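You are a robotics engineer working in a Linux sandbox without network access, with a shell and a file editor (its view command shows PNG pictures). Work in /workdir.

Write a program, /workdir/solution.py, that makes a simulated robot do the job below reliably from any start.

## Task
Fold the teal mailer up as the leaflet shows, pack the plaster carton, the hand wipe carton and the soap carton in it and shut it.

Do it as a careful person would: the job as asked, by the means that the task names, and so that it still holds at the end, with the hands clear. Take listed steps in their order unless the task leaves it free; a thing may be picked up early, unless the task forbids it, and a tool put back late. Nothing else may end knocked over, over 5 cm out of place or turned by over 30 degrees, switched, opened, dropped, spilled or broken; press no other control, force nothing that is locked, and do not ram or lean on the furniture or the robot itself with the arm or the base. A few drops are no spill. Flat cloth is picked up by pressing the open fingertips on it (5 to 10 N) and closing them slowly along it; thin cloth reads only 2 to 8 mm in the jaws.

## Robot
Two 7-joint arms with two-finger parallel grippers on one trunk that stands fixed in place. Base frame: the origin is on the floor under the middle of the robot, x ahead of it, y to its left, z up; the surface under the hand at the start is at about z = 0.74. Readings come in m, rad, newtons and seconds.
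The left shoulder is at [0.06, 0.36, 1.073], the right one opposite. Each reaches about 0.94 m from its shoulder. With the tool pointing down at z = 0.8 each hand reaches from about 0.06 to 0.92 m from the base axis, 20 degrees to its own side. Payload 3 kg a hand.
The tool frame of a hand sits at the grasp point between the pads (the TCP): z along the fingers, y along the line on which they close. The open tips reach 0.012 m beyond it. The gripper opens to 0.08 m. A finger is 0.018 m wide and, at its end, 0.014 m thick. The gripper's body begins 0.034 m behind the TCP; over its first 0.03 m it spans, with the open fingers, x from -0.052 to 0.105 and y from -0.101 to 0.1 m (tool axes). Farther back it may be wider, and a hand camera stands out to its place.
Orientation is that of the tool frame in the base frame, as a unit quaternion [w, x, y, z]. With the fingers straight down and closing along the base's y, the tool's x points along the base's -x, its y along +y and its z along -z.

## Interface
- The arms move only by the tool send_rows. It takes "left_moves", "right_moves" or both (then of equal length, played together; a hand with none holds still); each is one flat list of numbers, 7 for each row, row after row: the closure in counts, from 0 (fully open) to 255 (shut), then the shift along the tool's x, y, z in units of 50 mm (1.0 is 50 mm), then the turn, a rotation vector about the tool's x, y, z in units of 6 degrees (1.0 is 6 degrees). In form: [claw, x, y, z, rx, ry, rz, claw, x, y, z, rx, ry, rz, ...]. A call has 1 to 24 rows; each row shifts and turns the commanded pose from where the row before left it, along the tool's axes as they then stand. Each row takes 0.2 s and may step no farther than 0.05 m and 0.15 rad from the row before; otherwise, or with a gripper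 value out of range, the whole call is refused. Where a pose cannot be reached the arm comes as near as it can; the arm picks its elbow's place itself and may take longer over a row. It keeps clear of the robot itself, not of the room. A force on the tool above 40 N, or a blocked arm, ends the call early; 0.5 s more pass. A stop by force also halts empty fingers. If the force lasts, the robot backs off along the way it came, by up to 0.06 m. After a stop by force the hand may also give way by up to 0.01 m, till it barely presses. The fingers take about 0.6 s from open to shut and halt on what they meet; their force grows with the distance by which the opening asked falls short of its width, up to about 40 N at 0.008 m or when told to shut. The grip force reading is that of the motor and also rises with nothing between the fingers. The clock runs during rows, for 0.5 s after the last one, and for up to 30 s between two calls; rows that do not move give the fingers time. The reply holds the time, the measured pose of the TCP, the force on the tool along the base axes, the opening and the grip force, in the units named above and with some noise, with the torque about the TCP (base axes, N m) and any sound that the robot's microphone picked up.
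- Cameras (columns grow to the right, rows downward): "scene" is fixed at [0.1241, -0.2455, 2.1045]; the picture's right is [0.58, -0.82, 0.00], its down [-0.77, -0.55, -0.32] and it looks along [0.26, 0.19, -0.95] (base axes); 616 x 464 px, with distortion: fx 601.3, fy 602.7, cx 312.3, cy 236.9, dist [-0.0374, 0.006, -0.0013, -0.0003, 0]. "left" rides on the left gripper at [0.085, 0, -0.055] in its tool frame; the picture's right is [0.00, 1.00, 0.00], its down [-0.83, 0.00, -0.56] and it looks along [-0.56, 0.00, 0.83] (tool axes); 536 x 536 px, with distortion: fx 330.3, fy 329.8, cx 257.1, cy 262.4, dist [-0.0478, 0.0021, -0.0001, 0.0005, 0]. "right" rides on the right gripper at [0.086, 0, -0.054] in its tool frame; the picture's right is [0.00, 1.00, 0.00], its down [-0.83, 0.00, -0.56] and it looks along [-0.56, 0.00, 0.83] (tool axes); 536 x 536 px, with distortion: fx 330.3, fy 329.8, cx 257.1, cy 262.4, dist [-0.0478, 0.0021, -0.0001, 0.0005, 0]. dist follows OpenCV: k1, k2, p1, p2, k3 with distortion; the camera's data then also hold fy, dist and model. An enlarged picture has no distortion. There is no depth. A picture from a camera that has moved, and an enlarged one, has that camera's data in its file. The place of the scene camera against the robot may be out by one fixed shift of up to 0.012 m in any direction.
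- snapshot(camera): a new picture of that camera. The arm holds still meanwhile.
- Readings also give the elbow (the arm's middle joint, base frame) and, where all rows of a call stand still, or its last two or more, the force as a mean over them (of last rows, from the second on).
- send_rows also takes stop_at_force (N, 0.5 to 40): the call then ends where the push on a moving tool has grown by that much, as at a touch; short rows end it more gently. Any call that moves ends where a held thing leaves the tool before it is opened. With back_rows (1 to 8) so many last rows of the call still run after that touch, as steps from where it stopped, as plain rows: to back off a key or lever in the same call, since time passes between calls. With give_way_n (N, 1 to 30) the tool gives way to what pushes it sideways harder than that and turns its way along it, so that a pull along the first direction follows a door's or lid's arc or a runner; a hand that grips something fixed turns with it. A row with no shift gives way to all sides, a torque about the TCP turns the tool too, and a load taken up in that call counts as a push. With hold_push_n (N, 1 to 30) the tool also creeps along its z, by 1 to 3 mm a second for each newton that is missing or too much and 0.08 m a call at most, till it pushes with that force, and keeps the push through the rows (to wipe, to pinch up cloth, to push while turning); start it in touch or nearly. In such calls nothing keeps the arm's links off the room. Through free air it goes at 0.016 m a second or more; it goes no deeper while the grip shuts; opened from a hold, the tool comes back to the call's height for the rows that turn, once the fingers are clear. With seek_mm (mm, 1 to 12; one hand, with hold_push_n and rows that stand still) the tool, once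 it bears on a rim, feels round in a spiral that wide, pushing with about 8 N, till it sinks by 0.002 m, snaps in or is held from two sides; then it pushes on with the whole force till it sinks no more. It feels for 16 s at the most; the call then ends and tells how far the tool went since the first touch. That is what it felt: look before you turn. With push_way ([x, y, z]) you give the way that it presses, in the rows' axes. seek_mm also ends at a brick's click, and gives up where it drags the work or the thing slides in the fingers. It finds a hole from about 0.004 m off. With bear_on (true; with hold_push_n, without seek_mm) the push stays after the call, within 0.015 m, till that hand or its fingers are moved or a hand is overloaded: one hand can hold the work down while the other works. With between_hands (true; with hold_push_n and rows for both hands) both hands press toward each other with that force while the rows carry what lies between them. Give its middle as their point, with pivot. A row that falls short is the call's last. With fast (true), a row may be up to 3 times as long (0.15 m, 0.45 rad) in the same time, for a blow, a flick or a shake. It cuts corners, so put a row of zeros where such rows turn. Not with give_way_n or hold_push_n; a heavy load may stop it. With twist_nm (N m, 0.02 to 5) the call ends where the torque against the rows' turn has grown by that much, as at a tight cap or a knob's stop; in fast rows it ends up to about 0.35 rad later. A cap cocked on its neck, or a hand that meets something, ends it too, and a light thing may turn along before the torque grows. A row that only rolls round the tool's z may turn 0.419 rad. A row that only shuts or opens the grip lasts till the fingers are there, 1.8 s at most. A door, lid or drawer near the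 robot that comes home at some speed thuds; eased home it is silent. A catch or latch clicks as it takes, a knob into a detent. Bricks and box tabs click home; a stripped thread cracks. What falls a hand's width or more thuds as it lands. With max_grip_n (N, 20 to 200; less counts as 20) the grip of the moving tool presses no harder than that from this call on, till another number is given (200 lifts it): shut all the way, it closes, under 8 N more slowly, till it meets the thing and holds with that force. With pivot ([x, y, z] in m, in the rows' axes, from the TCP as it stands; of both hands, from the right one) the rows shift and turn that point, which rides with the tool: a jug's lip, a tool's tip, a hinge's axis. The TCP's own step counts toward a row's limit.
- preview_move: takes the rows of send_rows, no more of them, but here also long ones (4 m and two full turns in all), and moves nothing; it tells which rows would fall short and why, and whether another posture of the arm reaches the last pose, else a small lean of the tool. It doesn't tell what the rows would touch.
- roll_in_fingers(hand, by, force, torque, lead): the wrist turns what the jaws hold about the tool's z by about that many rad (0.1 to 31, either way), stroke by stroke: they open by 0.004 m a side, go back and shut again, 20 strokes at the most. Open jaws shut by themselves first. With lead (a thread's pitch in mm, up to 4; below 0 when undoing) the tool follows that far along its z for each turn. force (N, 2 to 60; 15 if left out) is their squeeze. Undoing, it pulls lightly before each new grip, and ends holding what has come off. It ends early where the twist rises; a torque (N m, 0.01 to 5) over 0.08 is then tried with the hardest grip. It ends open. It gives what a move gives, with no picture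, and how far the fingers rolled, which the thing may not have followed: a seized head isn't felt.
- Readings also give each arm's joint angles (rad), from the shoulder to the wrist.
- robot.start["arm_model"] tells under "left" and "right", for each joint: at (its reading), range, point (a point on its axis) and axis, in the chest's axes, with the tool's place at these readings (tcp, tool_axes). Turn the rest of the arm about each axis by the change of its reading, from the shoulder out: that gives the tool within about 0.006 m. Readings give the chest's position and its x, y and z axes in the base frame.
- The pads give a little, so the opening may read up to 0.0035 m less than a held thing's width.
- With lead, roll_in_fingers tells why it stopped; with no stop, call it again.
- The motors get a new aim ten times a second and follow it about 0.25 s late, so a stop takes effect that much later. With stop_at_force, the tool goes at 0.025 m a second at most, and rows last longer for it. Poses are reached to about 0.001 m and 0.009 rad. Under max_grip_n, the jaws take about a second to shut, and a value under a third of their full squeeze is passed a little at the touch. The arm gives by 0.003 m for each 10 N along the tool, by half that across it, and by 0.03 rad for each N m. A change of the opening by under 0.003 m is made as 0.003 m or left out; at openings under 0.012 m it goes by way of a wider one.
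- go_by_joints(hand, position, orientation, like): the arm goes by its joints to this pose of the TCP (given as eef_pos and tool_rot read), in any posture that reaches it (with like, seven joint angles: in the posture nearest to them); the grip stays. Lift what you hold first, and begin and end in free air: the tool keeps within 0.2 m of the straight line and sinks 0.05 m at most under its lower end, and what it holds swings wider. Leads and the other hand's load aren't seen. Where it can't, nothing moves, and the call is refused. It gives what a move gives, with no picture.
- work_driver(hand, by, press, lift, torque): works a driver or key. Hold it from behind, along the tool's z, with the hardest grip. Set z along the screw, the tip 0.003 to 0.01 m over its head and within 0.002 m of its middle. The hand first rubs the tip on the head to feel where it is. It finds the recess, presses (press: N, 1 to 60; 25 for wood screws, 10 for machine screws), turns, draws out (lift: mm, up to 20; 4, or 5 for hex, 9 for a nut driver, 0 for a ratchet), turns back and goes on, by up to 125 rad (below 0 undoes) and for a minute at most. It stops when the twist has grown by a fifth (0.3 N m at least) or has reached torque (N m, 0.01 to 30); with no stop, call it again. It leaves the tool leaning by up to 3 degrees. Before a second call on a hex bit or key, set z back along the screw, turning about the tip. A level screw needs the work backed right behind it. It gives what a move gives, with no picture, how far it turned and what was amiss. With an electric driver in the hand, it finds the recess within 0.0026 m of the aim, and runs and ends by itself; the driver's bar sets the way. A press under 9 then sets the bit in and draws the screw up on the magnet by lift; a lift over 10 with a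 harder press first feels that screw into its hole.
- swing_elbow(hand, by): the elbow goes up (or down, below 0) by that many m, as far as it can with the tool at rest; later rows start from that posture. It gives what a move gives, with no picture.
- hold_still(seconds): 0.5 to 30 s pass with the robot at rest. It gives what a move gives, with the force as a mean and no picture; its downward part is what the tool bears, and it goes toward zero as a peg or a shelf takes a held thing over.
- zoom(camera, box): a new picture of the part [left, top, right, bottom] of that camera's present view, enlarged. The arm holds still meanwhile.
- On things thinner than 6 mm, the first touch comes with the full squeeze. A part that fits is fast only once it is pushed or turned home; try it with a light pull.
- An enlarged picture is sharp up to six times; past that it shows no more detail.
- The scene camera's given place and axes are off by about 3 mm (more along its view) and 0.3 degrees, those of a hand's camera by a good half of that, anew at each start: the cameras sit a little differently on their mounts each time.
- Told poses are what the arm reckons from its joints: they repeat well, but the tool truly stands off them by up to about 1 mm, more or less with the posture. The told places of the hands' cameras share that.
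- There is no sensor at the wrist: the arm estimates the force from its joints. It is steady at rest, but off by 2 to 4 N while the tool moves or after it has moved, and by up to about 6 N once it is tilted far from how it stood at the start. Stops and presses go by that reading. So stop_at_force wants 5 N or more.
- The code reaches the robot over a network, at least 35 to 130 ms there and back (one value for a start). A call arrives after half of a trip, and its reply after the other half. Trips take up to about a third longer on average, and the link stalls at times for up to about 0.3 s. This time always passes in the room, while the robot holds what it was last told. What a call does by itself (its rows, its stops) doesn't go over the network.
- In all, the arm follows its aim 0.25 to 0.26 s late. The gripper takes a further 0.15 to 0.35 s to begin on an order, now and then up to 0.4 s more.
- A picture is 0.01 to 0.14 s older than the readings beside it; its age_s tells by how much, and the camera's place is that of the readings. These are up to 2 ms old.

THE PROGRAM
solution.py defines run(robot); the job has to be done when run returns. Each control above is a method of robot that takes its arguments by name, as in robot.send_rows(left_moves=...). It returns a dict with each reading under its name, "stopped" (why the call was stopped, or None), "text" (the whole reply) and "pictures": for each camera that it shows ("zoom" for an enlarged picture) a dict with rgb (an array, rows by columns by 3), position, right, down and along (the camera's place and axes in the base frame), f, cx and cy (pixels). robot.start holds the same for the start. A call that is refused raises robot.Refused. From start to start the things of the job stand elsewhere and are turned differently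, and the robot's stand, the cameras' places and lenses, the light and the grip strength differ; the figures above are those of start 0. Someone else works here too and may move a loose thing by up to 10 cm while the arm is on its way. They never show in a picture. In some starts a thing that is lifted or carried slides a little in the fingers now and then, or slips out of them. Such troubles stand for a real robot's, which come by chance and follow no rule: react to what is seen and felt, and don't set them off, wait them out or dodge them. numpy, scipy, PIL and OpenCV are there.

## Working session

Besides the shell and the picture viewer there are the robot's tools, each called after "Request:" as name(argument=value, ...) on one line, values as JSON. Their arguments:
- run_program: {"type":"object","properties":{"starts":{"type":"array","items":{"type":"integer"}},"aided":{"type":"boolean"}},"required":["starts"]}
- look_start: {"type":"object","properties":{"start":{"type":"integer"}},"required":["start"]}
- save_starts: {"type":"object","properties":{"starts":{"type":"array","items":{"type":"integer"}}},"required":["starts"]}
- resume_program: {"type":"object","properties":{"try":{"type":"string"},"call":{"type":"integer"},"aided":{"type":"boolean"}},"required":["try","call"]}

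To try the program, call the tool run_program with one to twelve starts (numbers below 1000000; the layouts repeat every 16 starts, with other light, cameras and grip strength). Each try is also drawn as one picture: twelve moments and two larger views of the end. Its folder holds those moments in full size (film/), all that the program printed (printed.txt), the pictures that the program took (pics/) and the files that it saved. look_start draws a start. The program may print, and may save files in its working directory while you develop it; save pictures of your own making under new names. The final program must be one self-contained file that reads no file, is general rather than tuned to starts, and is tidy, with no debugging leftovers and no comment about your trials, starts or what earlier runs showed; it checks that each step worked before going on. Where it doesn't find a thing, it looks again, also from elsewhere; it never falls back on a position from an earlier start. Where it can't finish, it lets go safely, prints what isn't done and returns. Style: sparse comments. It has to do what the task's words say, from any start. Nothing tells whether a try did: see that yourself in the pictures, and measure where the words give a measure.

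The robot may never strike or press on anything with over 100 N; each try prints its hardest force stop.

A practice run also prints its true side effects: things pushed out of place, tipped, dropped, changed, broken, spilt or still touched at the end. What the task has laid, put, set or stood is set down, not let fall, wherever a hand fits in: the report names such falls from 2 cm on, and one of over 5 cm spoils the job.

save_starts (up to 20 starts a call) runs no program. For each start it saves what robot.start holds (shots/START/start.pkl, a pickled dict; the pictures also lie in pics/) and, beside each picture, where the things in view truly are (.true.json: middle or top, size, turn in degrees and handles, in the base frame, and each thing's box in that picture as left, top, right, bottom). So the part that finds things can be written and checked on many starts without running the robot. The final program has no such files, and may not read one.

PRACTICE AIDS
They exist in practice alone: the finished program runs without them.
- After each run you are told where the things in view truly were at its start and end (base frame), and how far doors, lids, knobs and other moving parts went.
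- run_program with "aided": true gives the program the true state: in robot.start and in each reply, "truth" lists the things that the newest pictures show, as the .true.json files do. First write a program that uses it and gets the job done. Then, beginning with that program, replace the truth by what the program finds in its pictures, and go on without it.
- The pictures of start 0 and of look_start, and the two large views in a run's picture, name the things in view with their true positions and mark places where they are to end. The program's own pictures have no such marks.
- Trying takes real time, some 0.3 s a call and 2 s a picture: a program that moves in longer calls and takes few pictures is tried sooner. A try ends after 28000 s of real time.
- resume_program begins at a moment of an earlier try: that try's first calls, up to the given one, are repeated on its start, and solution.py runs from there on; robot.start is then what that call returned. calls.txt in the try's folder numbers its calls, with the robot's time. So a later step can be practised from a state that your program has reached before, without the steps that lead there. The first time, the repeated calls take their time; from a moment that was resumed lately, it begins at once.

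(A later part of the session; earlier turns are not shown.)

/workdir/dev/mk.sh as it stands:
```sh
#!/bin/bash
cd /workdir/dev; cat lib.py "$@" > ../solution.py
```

```bash
cd /workdir; sed -n 330,560p src/d_job.py; cat src/z_dev.py; cat src/x_exp.py src/r_state.py; cat src/mk.sh
```

```text
        hand, angle = WORKER[-side], self.fold['front']

        def held(lift=-2, out=40, box=self.box, angle=max(90, angle + 1)):
            return on_front(box, side, angle, lift, out, aside)

        self.reach({hand: held(0, 110, self.box.sub(0, -30 * (aside < 1)), angle), WORKER[side]: worker},
                   jaws={hand: 36, WORKER[side]: 0})
        self.move({hand: [held(0, 90, angle=angle), held(0, angle=angle)]}, step=20)
        self.pinch(hand)
        self.move({hand: held()}, step=3)
        return hand, held

    def leave_front(self, hand, held):
        self.move({hand: held(0, box=self.box)}, jaws=36, wait=3)
        self.move({hand: [held(0, 90, self.box), held(0, 150, self.box.sub(0, -40))]})

    def carry(self, goal, aside):
        hand, held = self.hold_front(1, aside=aside)
        self.move({hand: [held(2, box=self.box.toward(goal, part)) for part in np.linspace(0, 1, 17)[1:]]
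                   + [held(0, box=goal)]})
        self.mailer.frame = goal
        self.leave_front(hand, held)

    def fold_ears(self, side):
        box, hand = self.box, WORKER[side]
        grip = self.hold_front(side, box.pose((side * 210, -70, 160), PLUMB))
        for wall, name, wall_angle in ((-1, 'front ear', 90), (1, 'back ear', self.fold['back'] - 3)):
            if self.fold[name, side] > EAR_FOLDED:
                continue
            way = [behind_ear(box, side, wall, wall_angle, a) for a in (-12, *range(0, 91, 15), *range(100, 151, 10))]
            beside = way[0][0] + box.axes @ (side * 45, 0, 0), way[0][1]
            self.move({hand: [raised(beside, 70), beside] + way})
            self.arms.dwell(4)
            way = [behind_ear(box, side, wall, wall_angle, a) for a in np.linspace(150, 50, 7)[1:]]
            self.move({hand: way + [raised(way[-1], 70)]})
            self.fold[name, side] = 86
        self.move({hand: box.pose((side * 210, -70, 160), PLUMB)})
        self.leave_front(*grip)

    def raise_side(self, side):
        """Lift the box a little, so that a finger gets under the side flap, and stand the flap up."""
        hand, crease = WORKER[side], self.box.sub(side * 100.7, -31 - 14 * side, side * 90)
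        holder, held = self.hold_front(side, pusher(crease, -150, 110, 28))
        self.move({holder: held(42), hand: pusher(crease, -150, 20, 28)}, step=20)
        self.move({hand: [pusher(crease, -135, 10.5, 28)] + [behind_flap(crease, 125, a, 15) for a in (9, 14)]}, step=8)
        self.move({holder: [held(lift) for lift in (30, 20, 12, 6, 2, 0, -2)]})
        self.move({hand: [behind_flap(crease, 128 - 0.2 * a, a, 15) for a in np.linspace(14, 88, 15)]})
        self.move({hand: [behind_flap(crease, 113, a, 15) for a in np.linspace(88, 36, 7)] + [pusher(crease, -130, 75, 28)]})
        self.fold['outer', side] = 39
        self.leave_front(holder, held)

    def hold_tuck(self, side, worker):
        """Stand the back wall upright by twisting the tuck flap; its ear would jam the side flap otherwise."""
        hand, box, (hinge, slope) = WORKER[-side], self.box, self.tuck_hinge()

        def held(out=34, hinge=(106, 166), slope=120):
            p, axes = on_tuck(box, hinge, slope, -side * 50, out, -side * 20)
            return p, axes @ rz(90 - 90 * side)

        self.reach({hand: held(100, hinge, slope), WORKER[side]: worker}, jaws={hand: 60, WORKER[side]: 0})
        self.move({hand: held(34, hinge, slope)}, step=20)
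        self.pinch(hand)
        self.move({hand: held()}, step=8)
        return hand, held

    def roll_side(self, side):
        """Curl the side flap over the ears, then lock it."""
        box, hand, outer = self.box.sub(0, -4), WORKER[side], self.fold['outer', side]
        curled, by_tuck = self.fold['inner', side] > 40, self.fold['back'] < 81
        if curled:
            way = [round_curl(box, side, a) for a in np.linspace(outer - 12, 88, 12)]
        else:
            way = [behind_side(box, side, a, 0, 0) for a in np.linspace(outer - 6, 88, 8)]
            way += [behind_side(box, side, 90, a, 0) for a in (10, 20, 30, 45)]
        ready = way[0][0] + box.axes @ (side * 25, 0, 45), way[0][1]
        holder, held = self.hold_tuck(side, ready) if by_tuck else self.hold_front(side, ready)
        self.move({hand: way}, jaws=32 * curled, step=15)
        if not curled:
            self.move({hand: [behind_side(box, side, 90, 45, width) for width in (12, 24, 36, 46)]}, jaws=46, wait=2)
            self.move({hand: [behind_side(box, side, 90, a, 46) for a in (55, 65, 75, 85)]})
        self.lock_side(box, side)
        if by_tuck:
            self.move({holder: held()}, jaws=60, wait=3)
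            self.move({holder: held(100)})
        else:
            self.leave_front(holder, held)

    def lock_side(self, box, side):
        """Squeeze the curled flap to line its tabs up, and press on it with the palm until they click."""
        hand = WORKER[side]
        wide = self.arms.jaws[hand]

        def astride(jaws, z):
            return astride_side(box, side, 13 + 0.83 * jaws, z, jaws)

        self.move({hand: astride(wide, 24)}, step=6, retries=0)
        self.move({hand: astride(wide, 18)}, step=3)
        self.move({hand: [astride(width, 18) for width in np.linspace(wide, 9, 5)[1:]]}, jaws=0, wait=3)
        self.arms.clicked = False
        for _ in range(8):
            self.move({hand: astride(9, 17)}, jaws=0, step=4, wait=5, max_grip_n=20)
            self.move({hand: astride(9, 8)}, step=1.2)
            self.move({hand: astride(9, 7)}, jaws=26, step=0.2, max_grip_n=200)
            if self.arms.clicked:
                self.fold.update({'front': 89.5, 'back': 89.5, ('outer', side): 90, ('inner', side): 180,
                                  ('front ear', side): 90, ('back ear', side): 90})
                break
            self.move({hand: astride(9, 17)}, step=4)
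        else:
            self.move({hand: astride(70, 24)}, jaws=76, step=12)
            self.fold.update({('outer', side): 50, ('inner', side): 112})
        self.move({hand: raised(self.arms.told[hand], 100)})

    def pack(self, name):
        """Set a carton on the floor of the box; the second one pushes the first aside to make room."""
        hand = self.pick(name)
        box, (x, end, z) = self.box, PACKING[name]

        def at(x, z, y=4):
            return box.pose((x, y, z), PLUMB)

        self.move({hand: [at(HANDS[hand] * -200, 48), at(HANDS[hand] * -170, 95), at(x, 95)]}, step=30)
        reach = overhang(name, self.view(hand), self.arms.pose(hand), GRIP_HEIGHT)
        if reach is None:
            raise Snag('the %s is no longer held' % name)
        y = 4 + np.clip(reach - CARTONS[name][0] / 2, -15, 15)
        self.move({hand: [at(x, 95, y), at(x, z + 12, y)]}, step=20)
        self.move({hand: [at(x, z, y), at(end, z, y)]}, step=5)
        self.move({hand: at(end, z, y)}, jaws=self.arms.opening(hand) + 9, wait=3)
        self.move({hand: at(end, 90, y)})

    def packed(self, name):
        place, _ = find_carton(name, self.last_look, self.span, 3)
        return place is not None and np.all(np.abs(self.box.local(place.origin)[:2]) < (75, 35))

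    def fold_wing(self, side):
        """Sweep the wing forward with one finger, then squeeze it toward the lid between both."""
        box, hand, slope = self.box, WORKER[side], min(65, self.fold['back'] + self.fold['lid'])

        def at(*numbers, **others):
            return at_wing(box, side, *numbers, **others)

        grip = self.hold_front(side, at(120, -32, slope=slope), aside=0.35)
        self.move({hand: at(36, -32, slope=slope)}, step=20, jaws=46)
        self.move({hand: [at(36, -14, slope=a) for a in np.linspace(slope, 90, 4)]}, step=12)
        self.move({hand: [at(*spot) for spot in ((36, 0), (34, 12), (29, 26), (20, 34), (10, 35), (2, 34), (-8, 33),
                                                 (-18, 32), (-27, 30))]}, step=8)
        self.move({hand: [at(-30, 25, 32), at(-34, 17, 18)]}, jaws=18, step=4, wait=3)
        self.arms.dwell(6)
        self.move({hand: at(-28, 32)}, jaws=46, step=4, wait=1)
        self.move({hand: [at(-15, 36), at(5, 36), at(90, 36)]}, step=15)
        self.fold.update({('wing', side): 91, 'lid': -5})
        self.leave_front(*grip)

    def tip_lid(self):
        """Crease the lid forward, so that it hangs over the box."""
        slope = self.fold['back'] + self.fold['lid']
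        self.reach({'left': behind_lid(self.box, slope, 25)})
        self.move({'left': [behind_lid(self.box, a) for a in np.linspace(slope, 150, 15)]}, wait=3)
        self.move({'left': [behind_lid(self.box, a) for a in np.linspace(150, 100, 6)]})
        self.mailer.frame = self.box.sub(0, -25)
        self.fold.update(lid=22)

    def shut_lid(self):
        """One hand backs the box. The other steers the tuck flap in with one finger and presses the lid with the other."""
        box, now = self.box, (self.fold['back'] + self.fold['lid'], self.fold['tuck'])

        def backing(y, z):
            return corner(box, (0, y, z), BACKING, (0, -1, -1))

        self.reach({'left': backing(85, 130)})
        self.move({'left': backing(70, 28)})
        self.move({'left': backing(61.5, 28)}, step=4)
        self.arms.elbows_out()
        self.hop({'right': over_lid(box, tuck_spot(*now, 32, 25), 42)}, jaws=42)
        spots = [tuck_spot(*np.maximum(now, stage), 32) for stage in (now, (124, 52), (130, 62), (133, 72), (135, 84),
                                                                      (137, 96), (139, 108), (141, 116), (146, 116))]
        spots += [tuck_spot(*stage) for stage in ((151, 116, 31), (155, 114, 29), (159, 110, 26), (163, 104, 23))]
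        self.move({'right': [over_lid(box, spot, 42) for spot in spots]}, step=6)
        y, z = spots[-1] + (42 * cos(28), 42 * sin(28) - 3)
        self.move({'right': over_lid(box, (y, z), 42, 1)}, step=3)
        self.move({'right': [over_lid(box, (y, z), width, 1) for width in (42, 52, 62, 72)]}, jaws=72, wait=2)
        self.move({'right': over_lid(box, (y - 10, 66), 72, 1, 20)}, step=5)
        self.move({'right': over_lid(box, (y - 10, 58), 72, 1, 20)}, step=2)
        self.arms.dwell(5)
        self.move({'right': over_lid(box, (y - 20, 110), 72, 1, 20), 'left': backing(80, 40)}, step=6)
        self.fold.update(lid=90, tuck=90)

    def folded(self, what, crease, angle, action, tries=3):
        self.achieve(what, lambda: self.fold[crease] > angle, action, tries)

    def fold_up(self):
        middle = np.clip(np.mean(self.span), -110, 0)
        flat, facing = Frame(510, middle - 50, -20), Frame(530, middle, -90)
        if self.fold['tuck'] < 10:
            self.make_room(self.working_room(flat, facing))
            self.look()
            self.achieve('laying the blank ready', lambda: self.lies_at(flat), lambda: self.drag_blank(flat), tries=7)
        if self.fold['back'] < 20:
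            self.folded('raising the tuck flap', 'tuck', 42, self.raise_tuck, tries=5)
        self.folded('creasing the front wall', 'front', 12, self.crease_front)
        self.folded('folding the front wall up', 'front', 76, self.fold_front)
        self.folded('creasing the back wall', 'back', 22, self.crease_back)
        self.folded('folding the back wall up', 'back', 60, self.fold_back)
        if self.fold['outer', 1] < 20:
            self.achieve('turning the mailer', lambda: self.lies_at(facing, 30), lambda: self.carry(facing, 1))
        for side in SIDES:
            ears = ('front ear', side), ('back ear', side)
            self.achieve('folding the %s ears in' % SIDE_NAMES[side],
                         lambda: min(self.fold[ear] for ear in ears) > EAR_FOLDED, lambda: self.fold_ears(side))
        for side in SIDES:
            self.folded('raising the %s side wall' % SIDE_NAMES[side], ('outer', side), 25, lambda: self.raise_side(side))
            self.achieve('locking the %s side wall' % SIDE_NAMES[side],
                         lambda: self.mailer.locked(side), lambda: self.roll_side(side))

    def fill(self):
        for name in PACKING:
            self.achieve('packing the ' + name, lambda: self.packed(name), lambda: self.pack(name), tries=4)

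    def shut(self):
        for side in SIDES:
            self.folded('folding the %s wing in' % SIDE_NAMES[side], ('wing', side), 83,
                        lambda: self.fold_wing(side))
        place = Frame(510, -30, -20)
        self.achieve('turning the box', lambda: self.lies_at(place, 30), lambda: self.carry(place, 0.35))
        self.folded('tipping the lid forward', 'lid', 15, self.tip_lid)
        self.folded('shutting the lid', 'lid', 84, self.shut_lid)
import pickle, time
np.set_printoptions(precision=1, suppress=True, linewidth=220)
TN = {'front wall': 'front', 'back wall': 'back', 'lid': 'lid', 'tuck flap': 'tuck'}
for _s, _n in ((1, 'right'), (-1, 'left')):
    for _a, _b in (('front ear', 'front ear'), ('back ear', 'back ear'), ('lid wing', 'wing'), ('outer wall', 'outer'), ('wall top', 'top'), ('inner wall', 'inner')): TN[_n + ' ' + _a] = (_b, _s)
CURL = {}
def short(n): return n[0].upper() if isinstance(n, str) else 'lr'[n[1] > 0] + ''.join(w[0] for w in n[0].split())
def true_state(truth, old):
    T = {t['name'].replace('teal mailer ', ''): t for t in truth}
    if 'teal mailer' not in T: return None
    PIV = {'left outer wall': (-100.7, 0), 'right outer wall': (100.7, 0), 'front wall': (0, -59), 'back wall': (0, 59)}
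    FL = {'left wall top': (-158.7, 0), 'right wall top': (158.7, 0), 'left inner wall': (-165.6, 0), 'right inner wall': (165.6, 0), 'lid': (0, 117), 'tuck flap': (0, 231.6)}
    A = [(0, 0)]; B = [T['teal mailer']['centre'][:2]]
    for n, v in {**PIV, **FL}.items():
        if n in T and (n in PIV or T[n]['pivot'][2] < 0.7425): A.append(v); B.append(T[n]['pivot'][:2])
    A = np.array(A); B = 1000 * np.array(B); a = A - A.mean(0); c = B - B.mean(0)
    y = np.degrees(np.arctan2((a[:, 0] * c[:, 1] - a[:, 1] * c[:, 0]).sum(), (a * c).sum())) if len(A) > 2 else T['teal mailer']['yaw']
    m = Mailer(Frame(*(B.mean(0) - rz(y)[:2, :2] @ A.mean(0)), y), {**old.fold, **{TN[n]: t['now'] for n, t in T.items() if n in TN and 'top' not in n and 'inner' not in n}})
    for s, n in ((1, 'right'), (-1, 'left')):
        for k in ('wall top', 'inner wall'): CURL[n, k] = T[n + ' ' + k]['now'] if n + ' ' + k in T else CURL.get((n, k), old.fold['inner', s] / 2)
        m.fold['inner', s] = CURL[n, 'wall top'] + CURL[n, 'inner wall']
    m.tilt = T['teal mailer']['tilt']; m.seen = [TN[n] for n in T if n in TN and 'top' not in n]; return m
class Spy:
    """Logs pictures, truth and moves."""
    def __init__(s, robot): s.r = robot; s.start = robot.start; s.shots = []; s.log = open('moves.txt', 'w'); s.job = None; s.n = 0; s.old = {}; s.clock = 0
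    def __getattr__(s, k):
        def f(**kw):
            r = getattr(s.r, k)(**kw); s.n += 1; s.clock = r.get('clock', s.clock)
            if k == 'snapshot':
                p = dict(r['pictures'][kw['camera']]); s.shots.append(dict(n=s.n, cam=kw['camera'], pic=p, truth=r.get('truth') or [])); return r
            import sys; fr = sys._getframe(1)
            while fr.f_code.co_name in ('send', 'move', 'hop', 'dwell', 'pinch', 'press', 'reach'): fr = fr.f_back
            o = '%d t%.0f %s:%d' % (s.n, s.clock, fr.f_code.co_name, fr.f_lineno); B = s.job.box
            for h in HANDS:
                if h + '_moves' in kw or k != 'send_rows' or r[h + '_eef_pos'][2] < 0.9:
                    p = 1000 * np.array(r[h + '_eef_pos']) - TABLE
                    o += ' %s%s e%.1f F%s o%.0f' % (h[0], B.local(p).round().astype(int), np.linalg.norm(p - s.job.arms.told[h][0]), (np.array(r[h + '_contact_force']) @ B.axes).round().astype(int), 1000 * r[h + '_opening'])
            m = true_state(r.get('truth') or [], s.job.mailer)
            if m:
                new = {n: m.fold[n] for n in m.seen if abs(m.fold[n] - s.old.get(n, 0)) >= 1.5}; s.old.update(new)
                o += ' ' + ' '.join('%s=%.0f' % (short(n), v) for n, v in new.items()) + ' M%s %.0f t%d' % (B.local(m.frame.origin)[:2].round().astype(int), wrap(m.frame.yaw - B.yaw), m.tilt)
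            for ln in r['text'].split('\n'):
                if ln.strip() and not ln.startswith(('clock', 'left_', 'right_', 'chest', 'left joints', 'right joints', 'stopped', 'stops so far')): o += ' | ' + ln[:140]
            if r['stopped']: o += ' STOP ' + r['stopped'][:90]
            print(o, file=s.log, flush=True); return r
        return f
USE_TRUTH = False
def run(robot):
    spy = Spy(robot); job = spy.job = Job(spy); looks = []; last = {}; out = open('looks.txt', 'w'); G = globals(); real = G.get('locate')
    def loc(mailer, views):
        shots = spy.shots[-len(views):]; t = true_state(sum((s['truth'] for s in shots), []), mailer); t0 = time.time()
        m = real(mailer, views) if real else None
        looks.append(dict(shots=[s['n'] for s in shots], prior=(*mailer.frame.origin[:2], mailer.frame.yaw, dict(mailer.fold)), mounts=job.mounts, span=job.span, cartons={n: (*f.origin[:2], f.yaw) for n, f in job.cartons.items()}, found=m and (*m.frame.origin[:2], m.frame.yaw, dict(m.fold)), true=t and (*t.frame.origin[:2], t.frame.yaw, t.fold, t.seen, t.tilt)))
        b = t if USE_TRUTH else m or mailer
        o = 'look@%d t%.0f (%.0f %.0f %.1f) ' % (spy.n, spy.clock, *b.frame.origin[:2], b.frame.yaw) + ' '.join('%s=%.0f' % (short(n), b.fold[n]) for n in b.fold if abs(b.fold[n] - last.get(n, 0)) > 3); last.update(b.fold)
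        if m: o += ' q%.2f %.0fs' % (agreement(m, views), time.time() - t0)
        if m and t: o += ' ERR %s %.1f ' % (t.frame.local(m.frame.origin)[:2], wrap(m.frame.yaw - t.frame.yaw)) + ' '.join('%s%+.0f' % (short(n), m.fold[n] - t.fold[n]) for n in t.seen if abs(m.fold[n] - t.fold[n]) > 5)
        print(o + ('' if m or not real else ' LOST'), file=out, flush=True)
        return Mailer(t.frame, t.fold) if USE_TRUTH else m
    G['locate'] = loc
    try:
        if robot.start['clock'] > 1:
            st = RESUME; spy.n = st['n']; job.mounts, job.span = {h: np.array(v) for h, v in st['mounts'].items()}, st['span']; job.cartons = {n: Frame(*v) for n, v in st['cartons'].items()}; job.mailer = Mailer(Frame(*st['prior'][:3]), st['prior'][3]); G.get('EXP') or job.look()
        else: job.get_bearings()
        if G.get('EXP'): return EXP(job, spy)
        job.fold_up(); job.fill(); job.shut(); print('DONE')
    except (GiveUp, Snag) as e: print('GAVE UP', repr(e)); job.arms.let_go()
    finally:
        pickle.dump(dict(shots=spy.shots, looks=looks), open('log.pkl', 'wb'))
def EXP(job, spy):
    m = np.clip(np.mean(job.span), -110, 0); goal = Frame(510, m - 50, -20)
    pair, places = plan_drags(job.box, goal)[0]
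    sides = sorted(SIDES, key=lambda side: -in_corner(job.box, pair, side, 0, 0)[0][1])
    def ways(stops): return {hand: [in_corner(place, pair, side, gap, z) for place, gap, z in stops] for hand, side in zip(HANDS, sides)}
    job.reach({hand: way[0] for hand, way in ways([(job.box, 7, 60)]).items()})
    job.move(ways([(job.box, 7, 20)])); job.move(ways([(job.box, 7, 13.1), (job.box, 1.5, 13.1)]), step=2)
    for place in places[1:]:
        try: job.move(ways([(place, 1.5, 13.1)]), step=5, retries=0)
        except Snag as e: print(e); break
        finally:
            r = job.arms.reply
            print(round(place.yaw), *['%s %s %s q%s e%s' % (h[0], job.arms.pose(h)[0], job.arms.force(h), np.round(r[h + '_joint angles'], 1), np.round(np.array(r[h + '_elbow']) * 1000)) for h in HANDS])
    spy.snapshot(camera='scene'); spy.snapshot(camera='left'); spy.snapshot(camera='right')
RESUME = {'mounts': {'left': [0.6871271754871888, 4.110701974243499, 0.5077300032062421, -0.026812024170735884, 0.11136374538312173, -0.37463870304300007], 'right': [-0.6715378667674947, 0.43564247765930564, 1.7483173444949733, -0.0636648541314964, 0.1457854836690201, -0.21546080721985642]}, 'span': [-482.0, 324.0], 'cartons': {}, 'prior': [532.0, -75.0, -89.43273359014206, {'front': 88.0, 'back': 88.0, 'lid': -4.9, 'tuck': 48.7, ('front ear', 1): 89.5, ('back ear', 1): 89.5, ('wing', 1): 92.0, ('outer', 1): 89.5, ('top', 1): 87.7, ('inner', 1): 91.5, ('front ear', -1): 89.5, ('back ear', -1): 89.5, ('wing', -1): 10.5, ('outer', -1): 89.5, ('top', -1): 89.2, ('inner', -1): 90.0}], 'creases': (('wing', 1), 'lid', 'tuck'), 'n': 331}
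#!/bin/bash
cd /workdir/src; python3 - "$@" <<'PY'
import sys
open('../solution.py', 'w').write('\n\n'.join(open(f).read().strip('\n') + '\n' for f in sys.argv[1:]))
PY
```

```bash
cd /workdir; cat src/b_vision.py
```

```text
# name: (length, width, hue)
CARTONS = {'plaster carton': (90, 46, 221), 'hand wipe carton': (85, 48, 44), 'soap carton': (72, 44, 324)}
CARTON_HEIGHT = 17
SIDES = (1, -1)


def cut_pattern():
    """name: (parent, a point of the crease on one of the axes, outline in the flat blank)."""
    def mirror(half):
        return half + [(-x, y) for x, y in half[::-1]]

    tuck_corner = [(65.3 + 20 * cos(a), 264 + 20 * sin(a)) for a in (0, 30, 60, 90)]
    panels = {'floor': (None, None, mirror([(100.7, -59), (100.7, 59)])),
              'front': ('floor', (0, -59), mirror([(97.3, -59), (97.3, -117.3), (10.5, -117.3), (7.5, -110), (1, -107)])),
              'back': ('floor', (0, 59), mirror([(97.3, 59), (97.3, 117)])),
              'lid': ('back', (0, 117), mirror([(89.5, 117), (89.5, 231.6)])),
              'tuck': ('lid', (0, 231.6), mirror([(85.3, 231.6)] + tuck_corner))}
    ear = [(97.3, 63), (149, 63), (153, 67), (153, 99.6), (128, 113.4), (97.3, 116)]
    wing = [(89.5, 120.5), (100.5, 123), (113, 132), (127, 148.5), (139, 168), (139, 208.4), (89.5, 226)]
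    for s in SIDES:
        for name, parent, outline in (
                ('front ear', 'front', [(x, -y) for x, y in ear]), ('back ear', 'back', ear), ('wing', 'lid', wing),
                ('outer', 'floor', [(100.7, -60.4), (158.7, -60.4), (158.7, 60.4), (100.7, 60.4)]),
                ('top', ('outer', s), [(158.7, -57), (165.6, -56.6), (165.6, 56.6), (158.7, 57)]),
                ('inner', ('top', s), [(165.6, -56.6), (222.8, -53.5), (222.8, 53.5), (165.6, 56.6)])):
            panels[name, s] = parent, (s * outline[0][0], 0), [(s * x, y) for x, y in outline]
    return panels


class Pattern:
    """The flat blank as a map of its panels and as short pieces of their rims."""

    def __init__(self):
        self.panels = cut_pattern()
        self.names = list(self.panels)
        self.map, rims = np.full((1300, 1300), -1, np.int16), []
        for index, (_, _, outline) in enumerate(self.panels.values()):
            outline = np.array([(x, y, 0.0) for x, y in outline])
            cv2.fillPoly(self.map, [np.int32(16 * (2 * outline[:, :2] + 650))], index, shift=4)
            turn = np.sign(cv2.contourArea(np.float32(outline[:, :2]), oriented=True))
            for a, b in zip(outline, np.roll(outline, -1, axis=0)):
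                length = np.linalg.norm(b - a)
                n, out = int(length / 7) + 1, np.cross(b - a, (0, 0, turn)) / length
                rims += [(index, *(a + (b - a) * (k + 0.5) / n), *((b - a) / n / 2), *out) for k in range(n)]
        rims = np.array(rims)
        self.owner, self.point, self.half, self.out = rims[:, 0].astype(int), rims[:, 1:4], rims[:, 4:7], rims[:, 7:]
        self.cut = self.panel_at(self.point + 0.9 * self.out) < 0
        self.ends = np.flatnonzero(np.diff(self.owner)) + 1

    def panel_at(self, points):
        column, row = np.moveaxis(np.clip(2 * points[..., :2] + 650.5, 0, 1299).astype(int), -1, 0)
        return self.map[row, column]


PATTERN = Pattern()
CREASES = [name for name in PATTERN.names[1:] if name[0] != 'top']
FACE = np.array([0, 0, 1.5])


class Mailer:
    """Where the mailer lies and how far each crease is folded; an inner wall's angle includes its wall top's."""

    def __init__(self, frame, fold=None):
        self.frame, self.fold = frame, dict(fold or dict.fromkeys(CREASES, 0.0))

    def changed(self, shift=(0, 0, 0), turns=()):
        x, y, _ = self.frame.origin
        return Mailer(Frame(x + shift[0], y + shift[1], self.frame.yaw + shift[2]),
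                      {name: angle + dict(turns).get(name, 0) for name, angle in self.fold.items()})

    def locked(self, side):
        return self.fold['outer', side] > 80 and self.fold['inner', side] > 160

    def loose(self):
        """The creases that no locked side wall holds."""
        held = [name for s in SIDES if self.locked(s)
                for name in ('front', 'back', ('front ear', s), ('back ear', s), ('inner', s))]
        return [name for name in CREASES if name not in held]

    def placed(self):
        """For each panel, the axes and origin that carry its middle plane from the flat blank into the room."""
        placed, angles = {'floor': (self.frame.axes, self.frame.point(FACE))}, dict(self.fold)
        for s in SIDES:
            angles['top', s] = angles['inner', s] * (0.2 + angles['inner', s] / 600)
            angles['inner', s] -= angles['top', s]
        for name in PATTERN.names[1:]:
            parent, (x, y), _ = PATTERN.panels[name]
            axes, origin = placed[parent]
            turned = axes @ (rx(np.sign(y) * angles[name]) if y else ry(-np.sign(x) * angles[name]))
            placed[name] = turned, origin + (axes - turned) @ (x, y, 0)
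        return [np.array(part) for part in zip(*placed.values())]

    def rims(self):
        return carried(self.placed(), PATTERN.owner, PATTERN.point)

    def possible(self):
        return self.rims()[:, 2].min() > -6 and all(
            -45 < angle < (186 if name[0] == 'inner' else 105) for name, angle in self.fold.items())


def carried(placed, panels, points):
    """Where points of the flat blank are, once its panels are placed."""
    return placed[1][panels] + np.einsum('nij,...nj->...ni', placed[0][panels], points)


def sample(image, pixels):
    if not pixels.size:
        return np.zeros(pixels.shape[:-1] + image.shape[2:])
    flat = np.float32(pixels).reshape(len(pixels), -1, 2)
    return cv2.remap(image, flat, None, cv2.INTER_LINEAR).reshape(pixels.shape[:-1] + image.shape[2:])


class View:
    """A hand camera's picture, taken with the jaws open."""

    def __init__(self, picture, hand, mount):
        self.hand = hand
        self.told = 1000 * np.array(picture['position']) - TABLE, np.column_stack(
            [picture['right'], picture['down'], picture['along']])
        self.remount(mount)
        self.focus = np.array([picture['f'], picture.get('fy', picture['f'])])
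        self.middle, self.dist = np.array([picture['cx'], picture['cy']]), picture.get('dist', np.zeros(5))
        rgb = picture['rgb'].astype(np.float32)
        bright, dim = rgb.max(axis=2), rgb.min(axis=2)
        self.rgb = rgb = rgb * np.float32(0.55 / np.median(rgb[(dim > 0.75 * bright) & (bright > 60)], axis=0))
        self.hsv = cv2.cvtColor(cv2.GaussianBlur(rgb, (0, 0), 0.7), cv2.COLOR_RGB2HSV)
        x, y = np.moveaxis((np.dstack(np.indices(rgb.shape[:2])[::-1]) - self.middle) / self.focus, 2, 0)
        fingers = (y > 0.23) & (abs(x) > 0.32) | (y > 0.71)
        self.clear = cv2.erode(np.uint8(~fingers), np.ones((7, 7)), borderValue=0)
        self.teal = cv2.GaussianBlur(np.maximum(rgb[..., 1:].min(axis=2) - rgb[..., 0], 0), (0, 0), 0.7)
        self.tint = self.teal / (self.hsv[..., 2] + 0.02)
        self.blot = self.coloured(187, 16, 0.3) * self.clear
        self.vote = np.clip((self.tint - 0.27) / 0.1, -1, self.coloured(187, 20, 0)) * self.clear

    def remount(self, mount):
        """Apply the camera's own shift and turn on its mount."""
        place, axes = self.told
        self.place = place + axes @ mount[:3]
        self.axes = axes @ Rotation.from_rotvec(mount[3:], degrees=True).as_matrix()

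    def coloured(self, hue, spread, saturation):
        h, s, v = np.moveaxis(self.hsv, 2, 0)
        return np.uint8((abs(wrap(h - hue)) < spread) & (s > saturation) & (v > 0.05))

    def project(self, points):
        local = (points - self.place) @ self.axes
        x, y = np.moveaxis(np.clip(local[..., :2] / np.maximum(local[..., 2:], 1), -2, 2), -1, 0)
        (k1, k2, p1, p2, k3), rr = self.dist, x * x + y * y
        scale = 1 + rr * (k1 + rr * (k2 + rr * k3))
        return self.middle + self.focus * np.stack([x * scale + 2 * p1 * x * y + p2 * (rr + 2 * x * x),
                                                    y * scale + 2 * p2 * x * y + p1 * (rr + 2 * y * y)], axis=-1)

    def ground(self, pixels, z=0):
        flat = cv2.undistortPoints(((pixels - self.middle) / self.focus)[:, None], np.eye(3), np.array(self.dist))[:, 0]
        rays = np.column_stack([flat, np.ones(len(flat))]) @ self.axes.T
        return self.place + rays * (z - self.place[2]) / np.minimum(rays[:, 2:], -1e-3)


def sketch(placed, view, scale=1):
    """Draw the teal that a view should show. Also returns the rim pieces in sight and the way to the camera from each."""
    def pixels(panels, points):
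        return np.int32(16 * scale * view.project(carried(placed, panels, points)))

    axes, origins = placed
    drawn = np.zeros(scale * np.array(view.clear.shape), np.uint8)
    for face in pixels(PATTERN.owner, PATTERN.point - PATTERN.half + [[-FACE], [FACE]]):
        for polygon in np.split(face, PATTERN.ends):
            cv2.fillPoly(drawn, [polygon], 1, shift=4)
    eye = np.einsum('pi,pij->pj', view.place - origins, axes)
    sight = eye[PATTERN.owner] - PATTERN.point
    sight /= np.linalg.norm(sight, axis=1, keepdims=True)
    flutes = PATTERN.cut & (np.einsum('ni,ni->n', sight, PATTERN.out) > 0.6 / scale - 0.1)
    asked = np.flatnonzero(flutes | (scale > 1))
    rays = (carried(placed, PATTERN.owner[asked], (PATTERN.point + 0.3 * PATTERN.out)[asked]) - view.place) @ axes
    part, panel = -eye[:, 2:] / (rays[..., 2] + 1e-9), np.arange(len(axes))[:, None]
    hidden = (PATTERN.panel_at(eye[:, None] + part[..., None] * rays) == panel) & (part > 0) & (part < 1)
    shown = asked[~(hidden & (panel != PATTERN.owner[asked])).any(axis=0)]
    cut = shown[flutes[shown]]
    ends = [PATTERN.point[cut] + along * PATTERN.half[cut] + face * FACE
            for along, face in ((-1, -1), (-1, 1), (1, 1), (1, -1))]
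    for quad in pixels(PATTERN.owner[cut], np.array(ends)).swapaxes(0, 1).copy():
        cv2.fillConvexPoly(drawn, quad, 0, shift=4)
    return drawn, shown, sight[shown]


def misfit(mailer, views):
    """The lower, the better the teal that the mailer should show agrees with the views."""
    placed = mailer.placed()
    return -sum(view.vote[sketch(placed, view)[0] > 0].sum() for view in views)


def shuffle(mailer, views, steps):
    """Shift and turn the mailer for as long as it fits better."""
    best = misfit(mailer, views)
    for step in steps:
        while True:
            tries = [mailer.changed(way * step * [1, 1, 0.4]) for way in np.vstack([np.eye(3), -np.eye(3)])]
            costs = [misfit(other, views) for other in tries]
            if min(costs) >= best:
                break
            best, mailer = min(costs), tries[np.argmin(costs)]
    return mailer


def search(mailer, views):
    """Find the mailer, folded as it is, anywhere in the views."""
    blobs = []
    for view in views:
        count, labels, sizes, _ = cv2.connectedComponentsWithStats(view.blot)
        if count > 1:
            blobs.append(view.ground(1.0 * np.argwhere(labels == 1 + sizes[1:, 4].argmax())[::9, ::-1]))
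    if not blobs:
        return mailer
    middle, own = np.median(np.vstack(blobs), axis=0), mailer.frame.local(mailer.rims().mean(axis=0))
    tries = [shuffle(Mailer(Frame(*(middle - rz(yaw) @ own)[:2], yaw), mailer.fold), views, (32, 16))
             for yaw in range(0, 360, 30)]
    return shuffle(min(tries, key=lambda other: misfit(other, views)), views, (8, 4, 2))


def match_edges(mailer, view, reach):
    """Pair each place where the teal should end with the nearest one where it does; weigh how clearly it does."""
    placed = mailer.placed()
    drawn, shown, sight = sketch(placed, view, 3)
    bulge = np.cross(sight, PATTERN.half[shown])
    bulge = np.where(PATTERN.cut[shown, None], FACE, 1.5 * bulge / np.linalg.norm(bulge, axis=1, keepdims=True))
    panels, points = np.tile(PATTERN.owner[shown], 2), np.vstack([PATTERN.point[shown] + way * bulge for way in SIDES])
    pixels, ahead = view.project(carried(placed, panels, [points, points + np.tile(PATTERN.half[shown], (2, 1))]))
    length = np.linalg.norm(ahead - pixels, axis=1) + 1e-9
    normals = (ahead - pixels)[:, ::-1] * [1, -1] / length[:, None]
    inner, outer = (sample(drawn, 3 * pixels + 2 * way * normals).astype(int) for way in (-1, 1))
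    keep = (inner != outer) & (sample(view.clear, pixels) > 0)
    pixels, normals = pixels[keep], (normals * (inner - outer)[:, None])[keep]
    offsets = np.arange(-reach - 0.5, reach + 0.6, 0.5)
    profile = sample(view.teal, pixels[:, None] + offsets[:, None] * normals[:, None])
    drop, offsets = np.maximum(profile[:, :-2] - profile[:, 2:], 0), offsets[1:-1]
    peak = offsets[(drop * np.exp(-(offsets / reach) ** 2)).argmax(axis=1)]
    near = drop ** 2 * (abs(offsets - peak[:, None]) <= 1.5) + 1e-12
    found = pixels + normals * (near @ offsets / near.sum(axis=1))[:, None]
    fall = sample(view.tint, found - 2 * normals) - sample(view.tint, found + 1.5 * normals)
    return panels[keep], points[keep], found, normals, np.minimum(length[keep] / 2.5, 1), np.clip(fall / 0.15 - 0.2, 0, 1)


def edge_misses(mailer, views, matches):
    placed = mailer.placed()
    return np.concatenate([size * clear * np.einsum('ni,ni->n', view.project(carried(placed, panels, points)) - found, normals)
                           for view, (panels, points, found, normals, size, clear) in zip(views, matches)])


def agreement(mailer, views):
    """The part of the mailer's edges that the views show where they should be."""
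    size, clear = np.hstack([match_edges(mailer, view, 1.5)[4:] for view in views])
    return size @ clear / (size.sum() + 20)


def refine(mailer, views):
    """Adjust the place and the creases a little, so that the edges lie on those that are seen."""
    def unpack(numbers):
        return mailer.changed(numbers[:3], dict(zip(loose, 3 * numbers[3:])))

    def misses(numbers):
        return np.concatenate([edge_misses(unpack(numbers), views, matches), 0.1 * numbers[:3], numbers[3:]])

    loose = mailer.loose()
    numbers = np.zeros(3 + len(loose))
    for reach in (5, 3):
        matches = [match_edges(unpack(numbers), view, reach) for view in views]
        numbers = least_squares(misses, numbers, loss='soft_l1', f_scale=0.7, max_nfev=5).x
    return unpack(numbers)


def swing(mailer, expected, views):
    """Try each crease at all angles, alone and with the next panel keeping its slope."""
    def cost(other):
        return misfit(other, views) + 8 * sum(np.sqrt(abs(other.fold[name] - expected.fold[name]) + 4) for name in CREASES)

    chains = [('back', 'lid'), ('lid', 'tuck')] + [(('outer', s), ('inner', s)) for s in SIDES]
    for names in [(name,) for name in CREASES] + chains:
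        for sweep in (range(-180, 181, 6), (-4, -2, 0, 2, 4)):
            if set(names) <= set(mailer.loose()):
                tries = [mailer.changed(turns=dict(zip(names, (by, -by)))) for by in sweep]
                mailer = min(filter(Mailer.possible, tries), key=cost, default=mailer)
    return mailer


def locate(expected, views):
    """The mailer as the views show it, starting from what is expected; None if nothing fits."""
    fits, near = [], shuffle(expected, views, (16, 8, 4, 2))
    for mailer in [near, expected] + [Mailer(near.frame.sub(0, y), near.fold) for y in (20, -20, 40, -40)]:
        for _ in range(3):
            before = misfit(mailer, views)
            mailer = refine(shuffle(swing(mailer, expected, views), views, (8, 4, 2)), views)
            if misfit(mailer, views) > before - 150:
                break
        fits.append((agreement(mailer, views), mailer))
        if fits[-1][0] > 0.83 - 0.03 * len(fits):
            break
    score, mailer = max(fits, key=lambda fit: fit[0])
    return mailer if score > 0.7 else None


def calibrate(blank, views):
    """Fit the flat blank's place together with how both cameras sit on their mounts."""
    def unpack(numbers):
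        mounts = dict(zip(HANDS, numbers[3:].reshape(2, 6) * [2, 2, 2, 0.2, 0.2, 0.2]))
        for view in views:
            view.remount(mounts[view.hand])
        return blank.changed(numbers[:3]), mounts

    def misses(numbers):
        return np.concatenate([edge_misses(unpack(numbers)[0], views, matches), numbers[3:]])

    numbers = np.zeros(15)
    for reach in (9, 5, 3):
        matches = [match_edges(unpack(numbers)[0], view, reach) for view in views]
        numbers = least_squares(misses, numbers, loss='soft_l1', f_scale=0.5, max_nfev=8).x
    return unpack(numbers)


def carton_patch(name, view, span, z):
    """The pixels of a carton's colour that lie together, and where they would be at the height z."""
    mask = cv2.morphologyEx(view.coloured(CARTONS[name][2], 15, 0.22), cv2.MORPH_OPEN, np.ones((2, 2), np.uint8))
    pixels = np.argwhere(mask)[:, ::-1] - 0.5
    points = view.ground(pixels, z) if len(pixels) else np.zeros((0, 3))
    keep = (points[:, 0] > 230) & (points[:, 0] < 900) & (points[:, 1] > span[0] - 20) & (points[:, 1] < span[1] + 150)
    pixels, points = pixels[keep], points[keep]
    if len(points) < 60:
        return None
    some = points[::len(points) // 60]
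    middle = some[(np.linalg.norm(some[:, None] - some, axis=2) < 45).sum(axis=1).argmax()]
    for _ in range(3):
        keep = np.linalg.norm(points - middle, axis=1) < 72
        middle = points[keep].mean(axis=0)
    return pixels[keep], points[keep]


def find_carton(name, views, span, bottom=0):
    """The place of a carton that lies flat at the height bottom, and how badly it fits the best view."""
    length, width, _ = CARTONS[name]
    corners = np.array([(x * length / 2, y * width / 2, bottom + z) for x in SIDES for y in SIDES
                        for z in (0, CARTON_HEIGHT)])
    ways = np.array([(cos(a), sin(a)) for a in range(0, 360, 10)]).T
    best = None, np.inf
    for view in views:
        patch = carton_patch(name, view, span, bottom + CARTON_HEIGHT)
        if patch is None:
            continue
        (x, y), (a, b), yaw = cv2.minAreaRect(np.float32(patch[1][:, :2]))
        extent, scale = (patch[0] @ ways).max(axis=0), np.linalg.norm(patch[1][0] - view.place) / view.focus[0]
        fit = least_squares(lambda n: scale * ((view.project(Frame(*n).point(corners)) @ ways).max(axis=0) - extent),
                            (x, y, yaw + 90 * (a < b)), loss='soft_l1')
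        if np.abs(fit.fun).mean() < best[1]:
            best = Frame(*fit.x), np.abs(fit.fun).mean()
    return best


def overhang(name, view, pose, below):
    """How far a held carton reaches from the TCP toward the camera; None if it is not there."""
    (p, axes), reach = pose, np.arange(15.0, 75)
    points = np.array([[p + axes @ (x, y, below) for y in (-12, 0, 12)] for x in reach])
    covered = sample(view.coloured(CARTONS[name][2], 15, 0.22), view.project(points)).all(axis=1)
    return reach[covered].max() if covered.any() else None


def table_end(view, side):
    """How far the bare table reaches along y on one side: to its edge or to the tape."""
    ys = side * np.arange(120.0, 680, 2)
    pixels = view.project(np.array([[(x, y, 0) for x in range(420, 760, 5)] for y in ys]))
    bare = (sample(view.clear, pixels) > 0) & (sample(cv2.dilate(view.blot, np.ones((9, 9))), pixels) == 0)
    colours = np.log(sample(view.rgb, pixels) + 0.02)
    for k in range(len(ys) - 4):
        both = bare[k] & bare[k + 4]
        if both.sum() > 40 and np.quantile(np.abs(colours[k + 4] - colours[k])[both].max(axis=1), 0.2) > 0.07:
            return ys[k + 3]
    return None
```

```bash
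cd /workdir/runs; for s in 0 5 9; do echo == $s; cat 077_start$s/printed.txt | head -20; cat 077_start$s/looks.txt | cut -c1-200; done
```

```text
== 0
laying the blank ready: the left hand fell short
laying the blank ready: the left hand fell short
laying the blank ready: the left hand fell short
laying the blank ready: the left hand fell short
laying the blank ready: the left hand fell short
GAVE UP GiveUp('laying the blank ready')
look@30 t48 (520 -82 74.4)  q0.77 18s ERR [ 0.  -0.8] -0.2 
look@41 t93 (507 -123 9.7) lw=-4 q0.73 28s ERR [0.1 1.1] 0.0 
look@55 t141 (498 -164 -3.1)  q0.74 25s ERR [0.  0.9] 0.1 
look@67 t185 (498 -164 -3.1)  q0.74 21s ERR [-0.1  0.9] 0.1 
look@80 t228 (498 -164 -3.1)  q0.74 13s ERR [0.  0.8] 0.1 
look@92 t261 (498 -164 -3.1)  q0.74 18s ERR [-0.   0.7] 0.1 
look@104 t300 (498 -164 -3.1)  q0.74 13s ERR [-0.1  0.8] 0.1 
look@115 t333 (498 -164 -3.1)  q0.74 19s ERR [-0.1  0.7] 0.1 
== 5
packing the hand wipe carton: the hand wipe carton is not where it was seen
packing the hand wipe carton: the hand wipe carton is not where it was seen
packing the hand wipe carton: the hand wipe carton is not where it was seen
packing the hand wipe carton: the hand wipe carton is not where it was seen
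GAVE UP GiveUp('packing the hand wipe carton')
look@59 t77 (537 25 261.7) li=3 q0.77 18s ERR [-0.8  0. ] -0.1 
look@74 t124 (508 -80 339.5)  q0.75 12s ERR [0.1 0.7] -0.1 
look@93 t166 (511 -82 340.3) T=58 q0.75 16s ERR [0.1 0.4] -0.1 
look@109 t208 (509 -86 340.4) F=17 q0.73 27s ERR [0.1 0.7] 0.0 
look@122 t260 (510 -86 340.5) F=84 rfe=-8 lfe=-8 q0.85 5s ERR [0.2 0.6] 0.0 
look@136 t290 (511 -85 340.7) B=32 T=46 q0.84 6s ERR [0.  0.7] 0.1 
look@149 t325 (512 -86 340.3) B=72 L=-21 T=34 q0.94 6s ERR [0.3 1.1] 0.1 
look@161 t351 (531 -27 -89.5) B=67 q0.90 5s ERR [-0.8  0.2] 0.0 
look@178 t395 (533 -27 -89.3) rfe=87 rbe=82 ri=5 q0.92 7s ERR [-0.8  0.1] -0.2 
look@196 t442 (533 -28 -89.7) ri=8 lfe=85 lbe=85 li=5 q0.94 6s ERR [-0.9  0.1] -0.1 
look@213 t476 (535 -28 -89.4) ro=37 li=1 q0.94 7s ERR [-0.6  0. ] -0.4 
look@233 t521 (536 -29 -89.1) F=90 B=90 T=48 rbe=90 ro=90 ri=180 q0.91 3s ERR [-0.5 -0.7] -0.1 
look@248 t548 (539 -29 -89.1) rw=1 lo=36 li=12 q0.91 4s ERR [-1.3  1.5] -0.1 
look@268 t588 (542 -29 -89.6) lfe=90 lbe=90 lo=90 li=180 q0.88 3s ERR [-0.9  1.6] -0.2 
look@286 t614 (541 -26 -89.7)  q0.86 2s ERR [-1.1  2.1] -0.0 
look@302 t638 (541 -26 -89.8)  q0.88 1s ERR [-1.   1.9] -0.1 
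look@321 t668 (541 -26 -89.8)  q0.88 1s ERR [-1.1  1.9] -0.1 
look@340 t698 (541 -26 -89.8)  q0.88 2s ERR [-0.8  1.9] -0.1 
look@359 t728 (541 -26 -89.8)  q0.89 1s ERR [-0.8  1.9] -0.1 
== 9
laying the blank ready: the left hand fell short
while letting go: the left hand fell short
while letting go: the left hand fell short
DONE
look@44 t64 (555 95 178.9)  q0.74 21s ERR [-0.9 -0.6] -0.2 
look@59 t112 (555 95 178.9)  LOST
look@65 t149 (445 -56 295.8)  q0.77 16s ERR [-0.   1.1] -0.3 
look@74 t179 (507 -81 338.8)  q0.75 18s ERR [0.7 0.6] -0.1 
look@92 t225 (508 -83 339.2) T=56 q0.75 19s ERR [0.7 0.4] -0.1 
look@106 t269 (506 -88 339.3) F=17 q0.74 22s ERR [0.7 0.3] -0.1 
look@119 t317 (506 -87 339.4) F=83 rfe=-5 lfe=-4 q0.84 6s ERR [0.7 0.5] -0.1 
look@132 t345 (507 -87 339.6) B=32 T=45 q0.83 6s ERR [1.1 0.6] -0.1 
look@145 t381 (507 -89 339.2) B=72 L=-21 T=32 q0.92 7s ERR [0.7 0.5] -0.3 
look@157 t407 (531 -32 -90.2) B=68 q0.91 7s ERR [-0.3  1.4] -0.2 
look@174 t452 (533 -32 -90.2) T=-44 rfe=85 rbe=85 ri=-5 li=-1 q0.91 6s ERR [-0.7  0.7] -0.2 T-76
look@192 t500 (535 -33 -90.8) T=-38 ri=0 lfe=88 lbe=85 q0.91 4s ERR [-0.3  1. ] -0.3 T-70
look@208 t530 (536 -32 -90.7) T=33 ro=36 ri=9 q0.94 6s ERR [-0.8  0.7] 0.3 
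look@229 t576 (538 -32 -90.9) F=90 B=90 T=47 rfe=90 rbe=90 ro=90 ri=180 q0.91 4s ERR [-0.4  0.2] 0.1 
look@244 t604 (541 -34 -91.0) rw=2 lo=34 li=13 q0.91 5s ERR [-0.5  2.1] 0.0 
look@264 t646 (545 -33 -91.4) lbe=90 lw=3 lo=90 li=180 q0.91 3s ERR [-0.5  2.8] -0.3 
look@283 t674 (545 -33 -91.5)  q0.90 1s ERR [-0.4  3. ] -0.3 
look@305 t702 (545 -33 -91.4)  q0.89 2s ERR [-0.3  3.2] -0.3 
look@325 t731 (545 -33 -91.5)  q0.90 2s ERR [-0.5  3.1] -0.3 
look@344 t776 (546 -33 -91.6) L=-2 T=43 rw=93 q0.93 2s ERR [-0.4  2.6] -0.2 
look@363 t820 (550 -35 -92.3) lw=91 q0.94 3s ERR [-0.3  3.2] -0.3 
look@374 t842 (514 -32 -22.2) L=-5 T=46 q0.87 3s ERR [1.  0.4] -0.3 
look@381 t857 (485 -101 -21.9) L=6 q0.91 11s ERR [0.7 0.7] -0.3 
look@385 t870 (486 -101 -21.9)  q0.89 2s ERR [1.5 0.7] -0.1 
look@392 t885 (467 -147 -21.2) L=19 q0.88 3s ERR [1.1 0.5] -0.3 
look@408 t924 (467 -149 -20.6) L=91 T=90 q0.91 1s ERR [1.4 0.3] -0.2 
```

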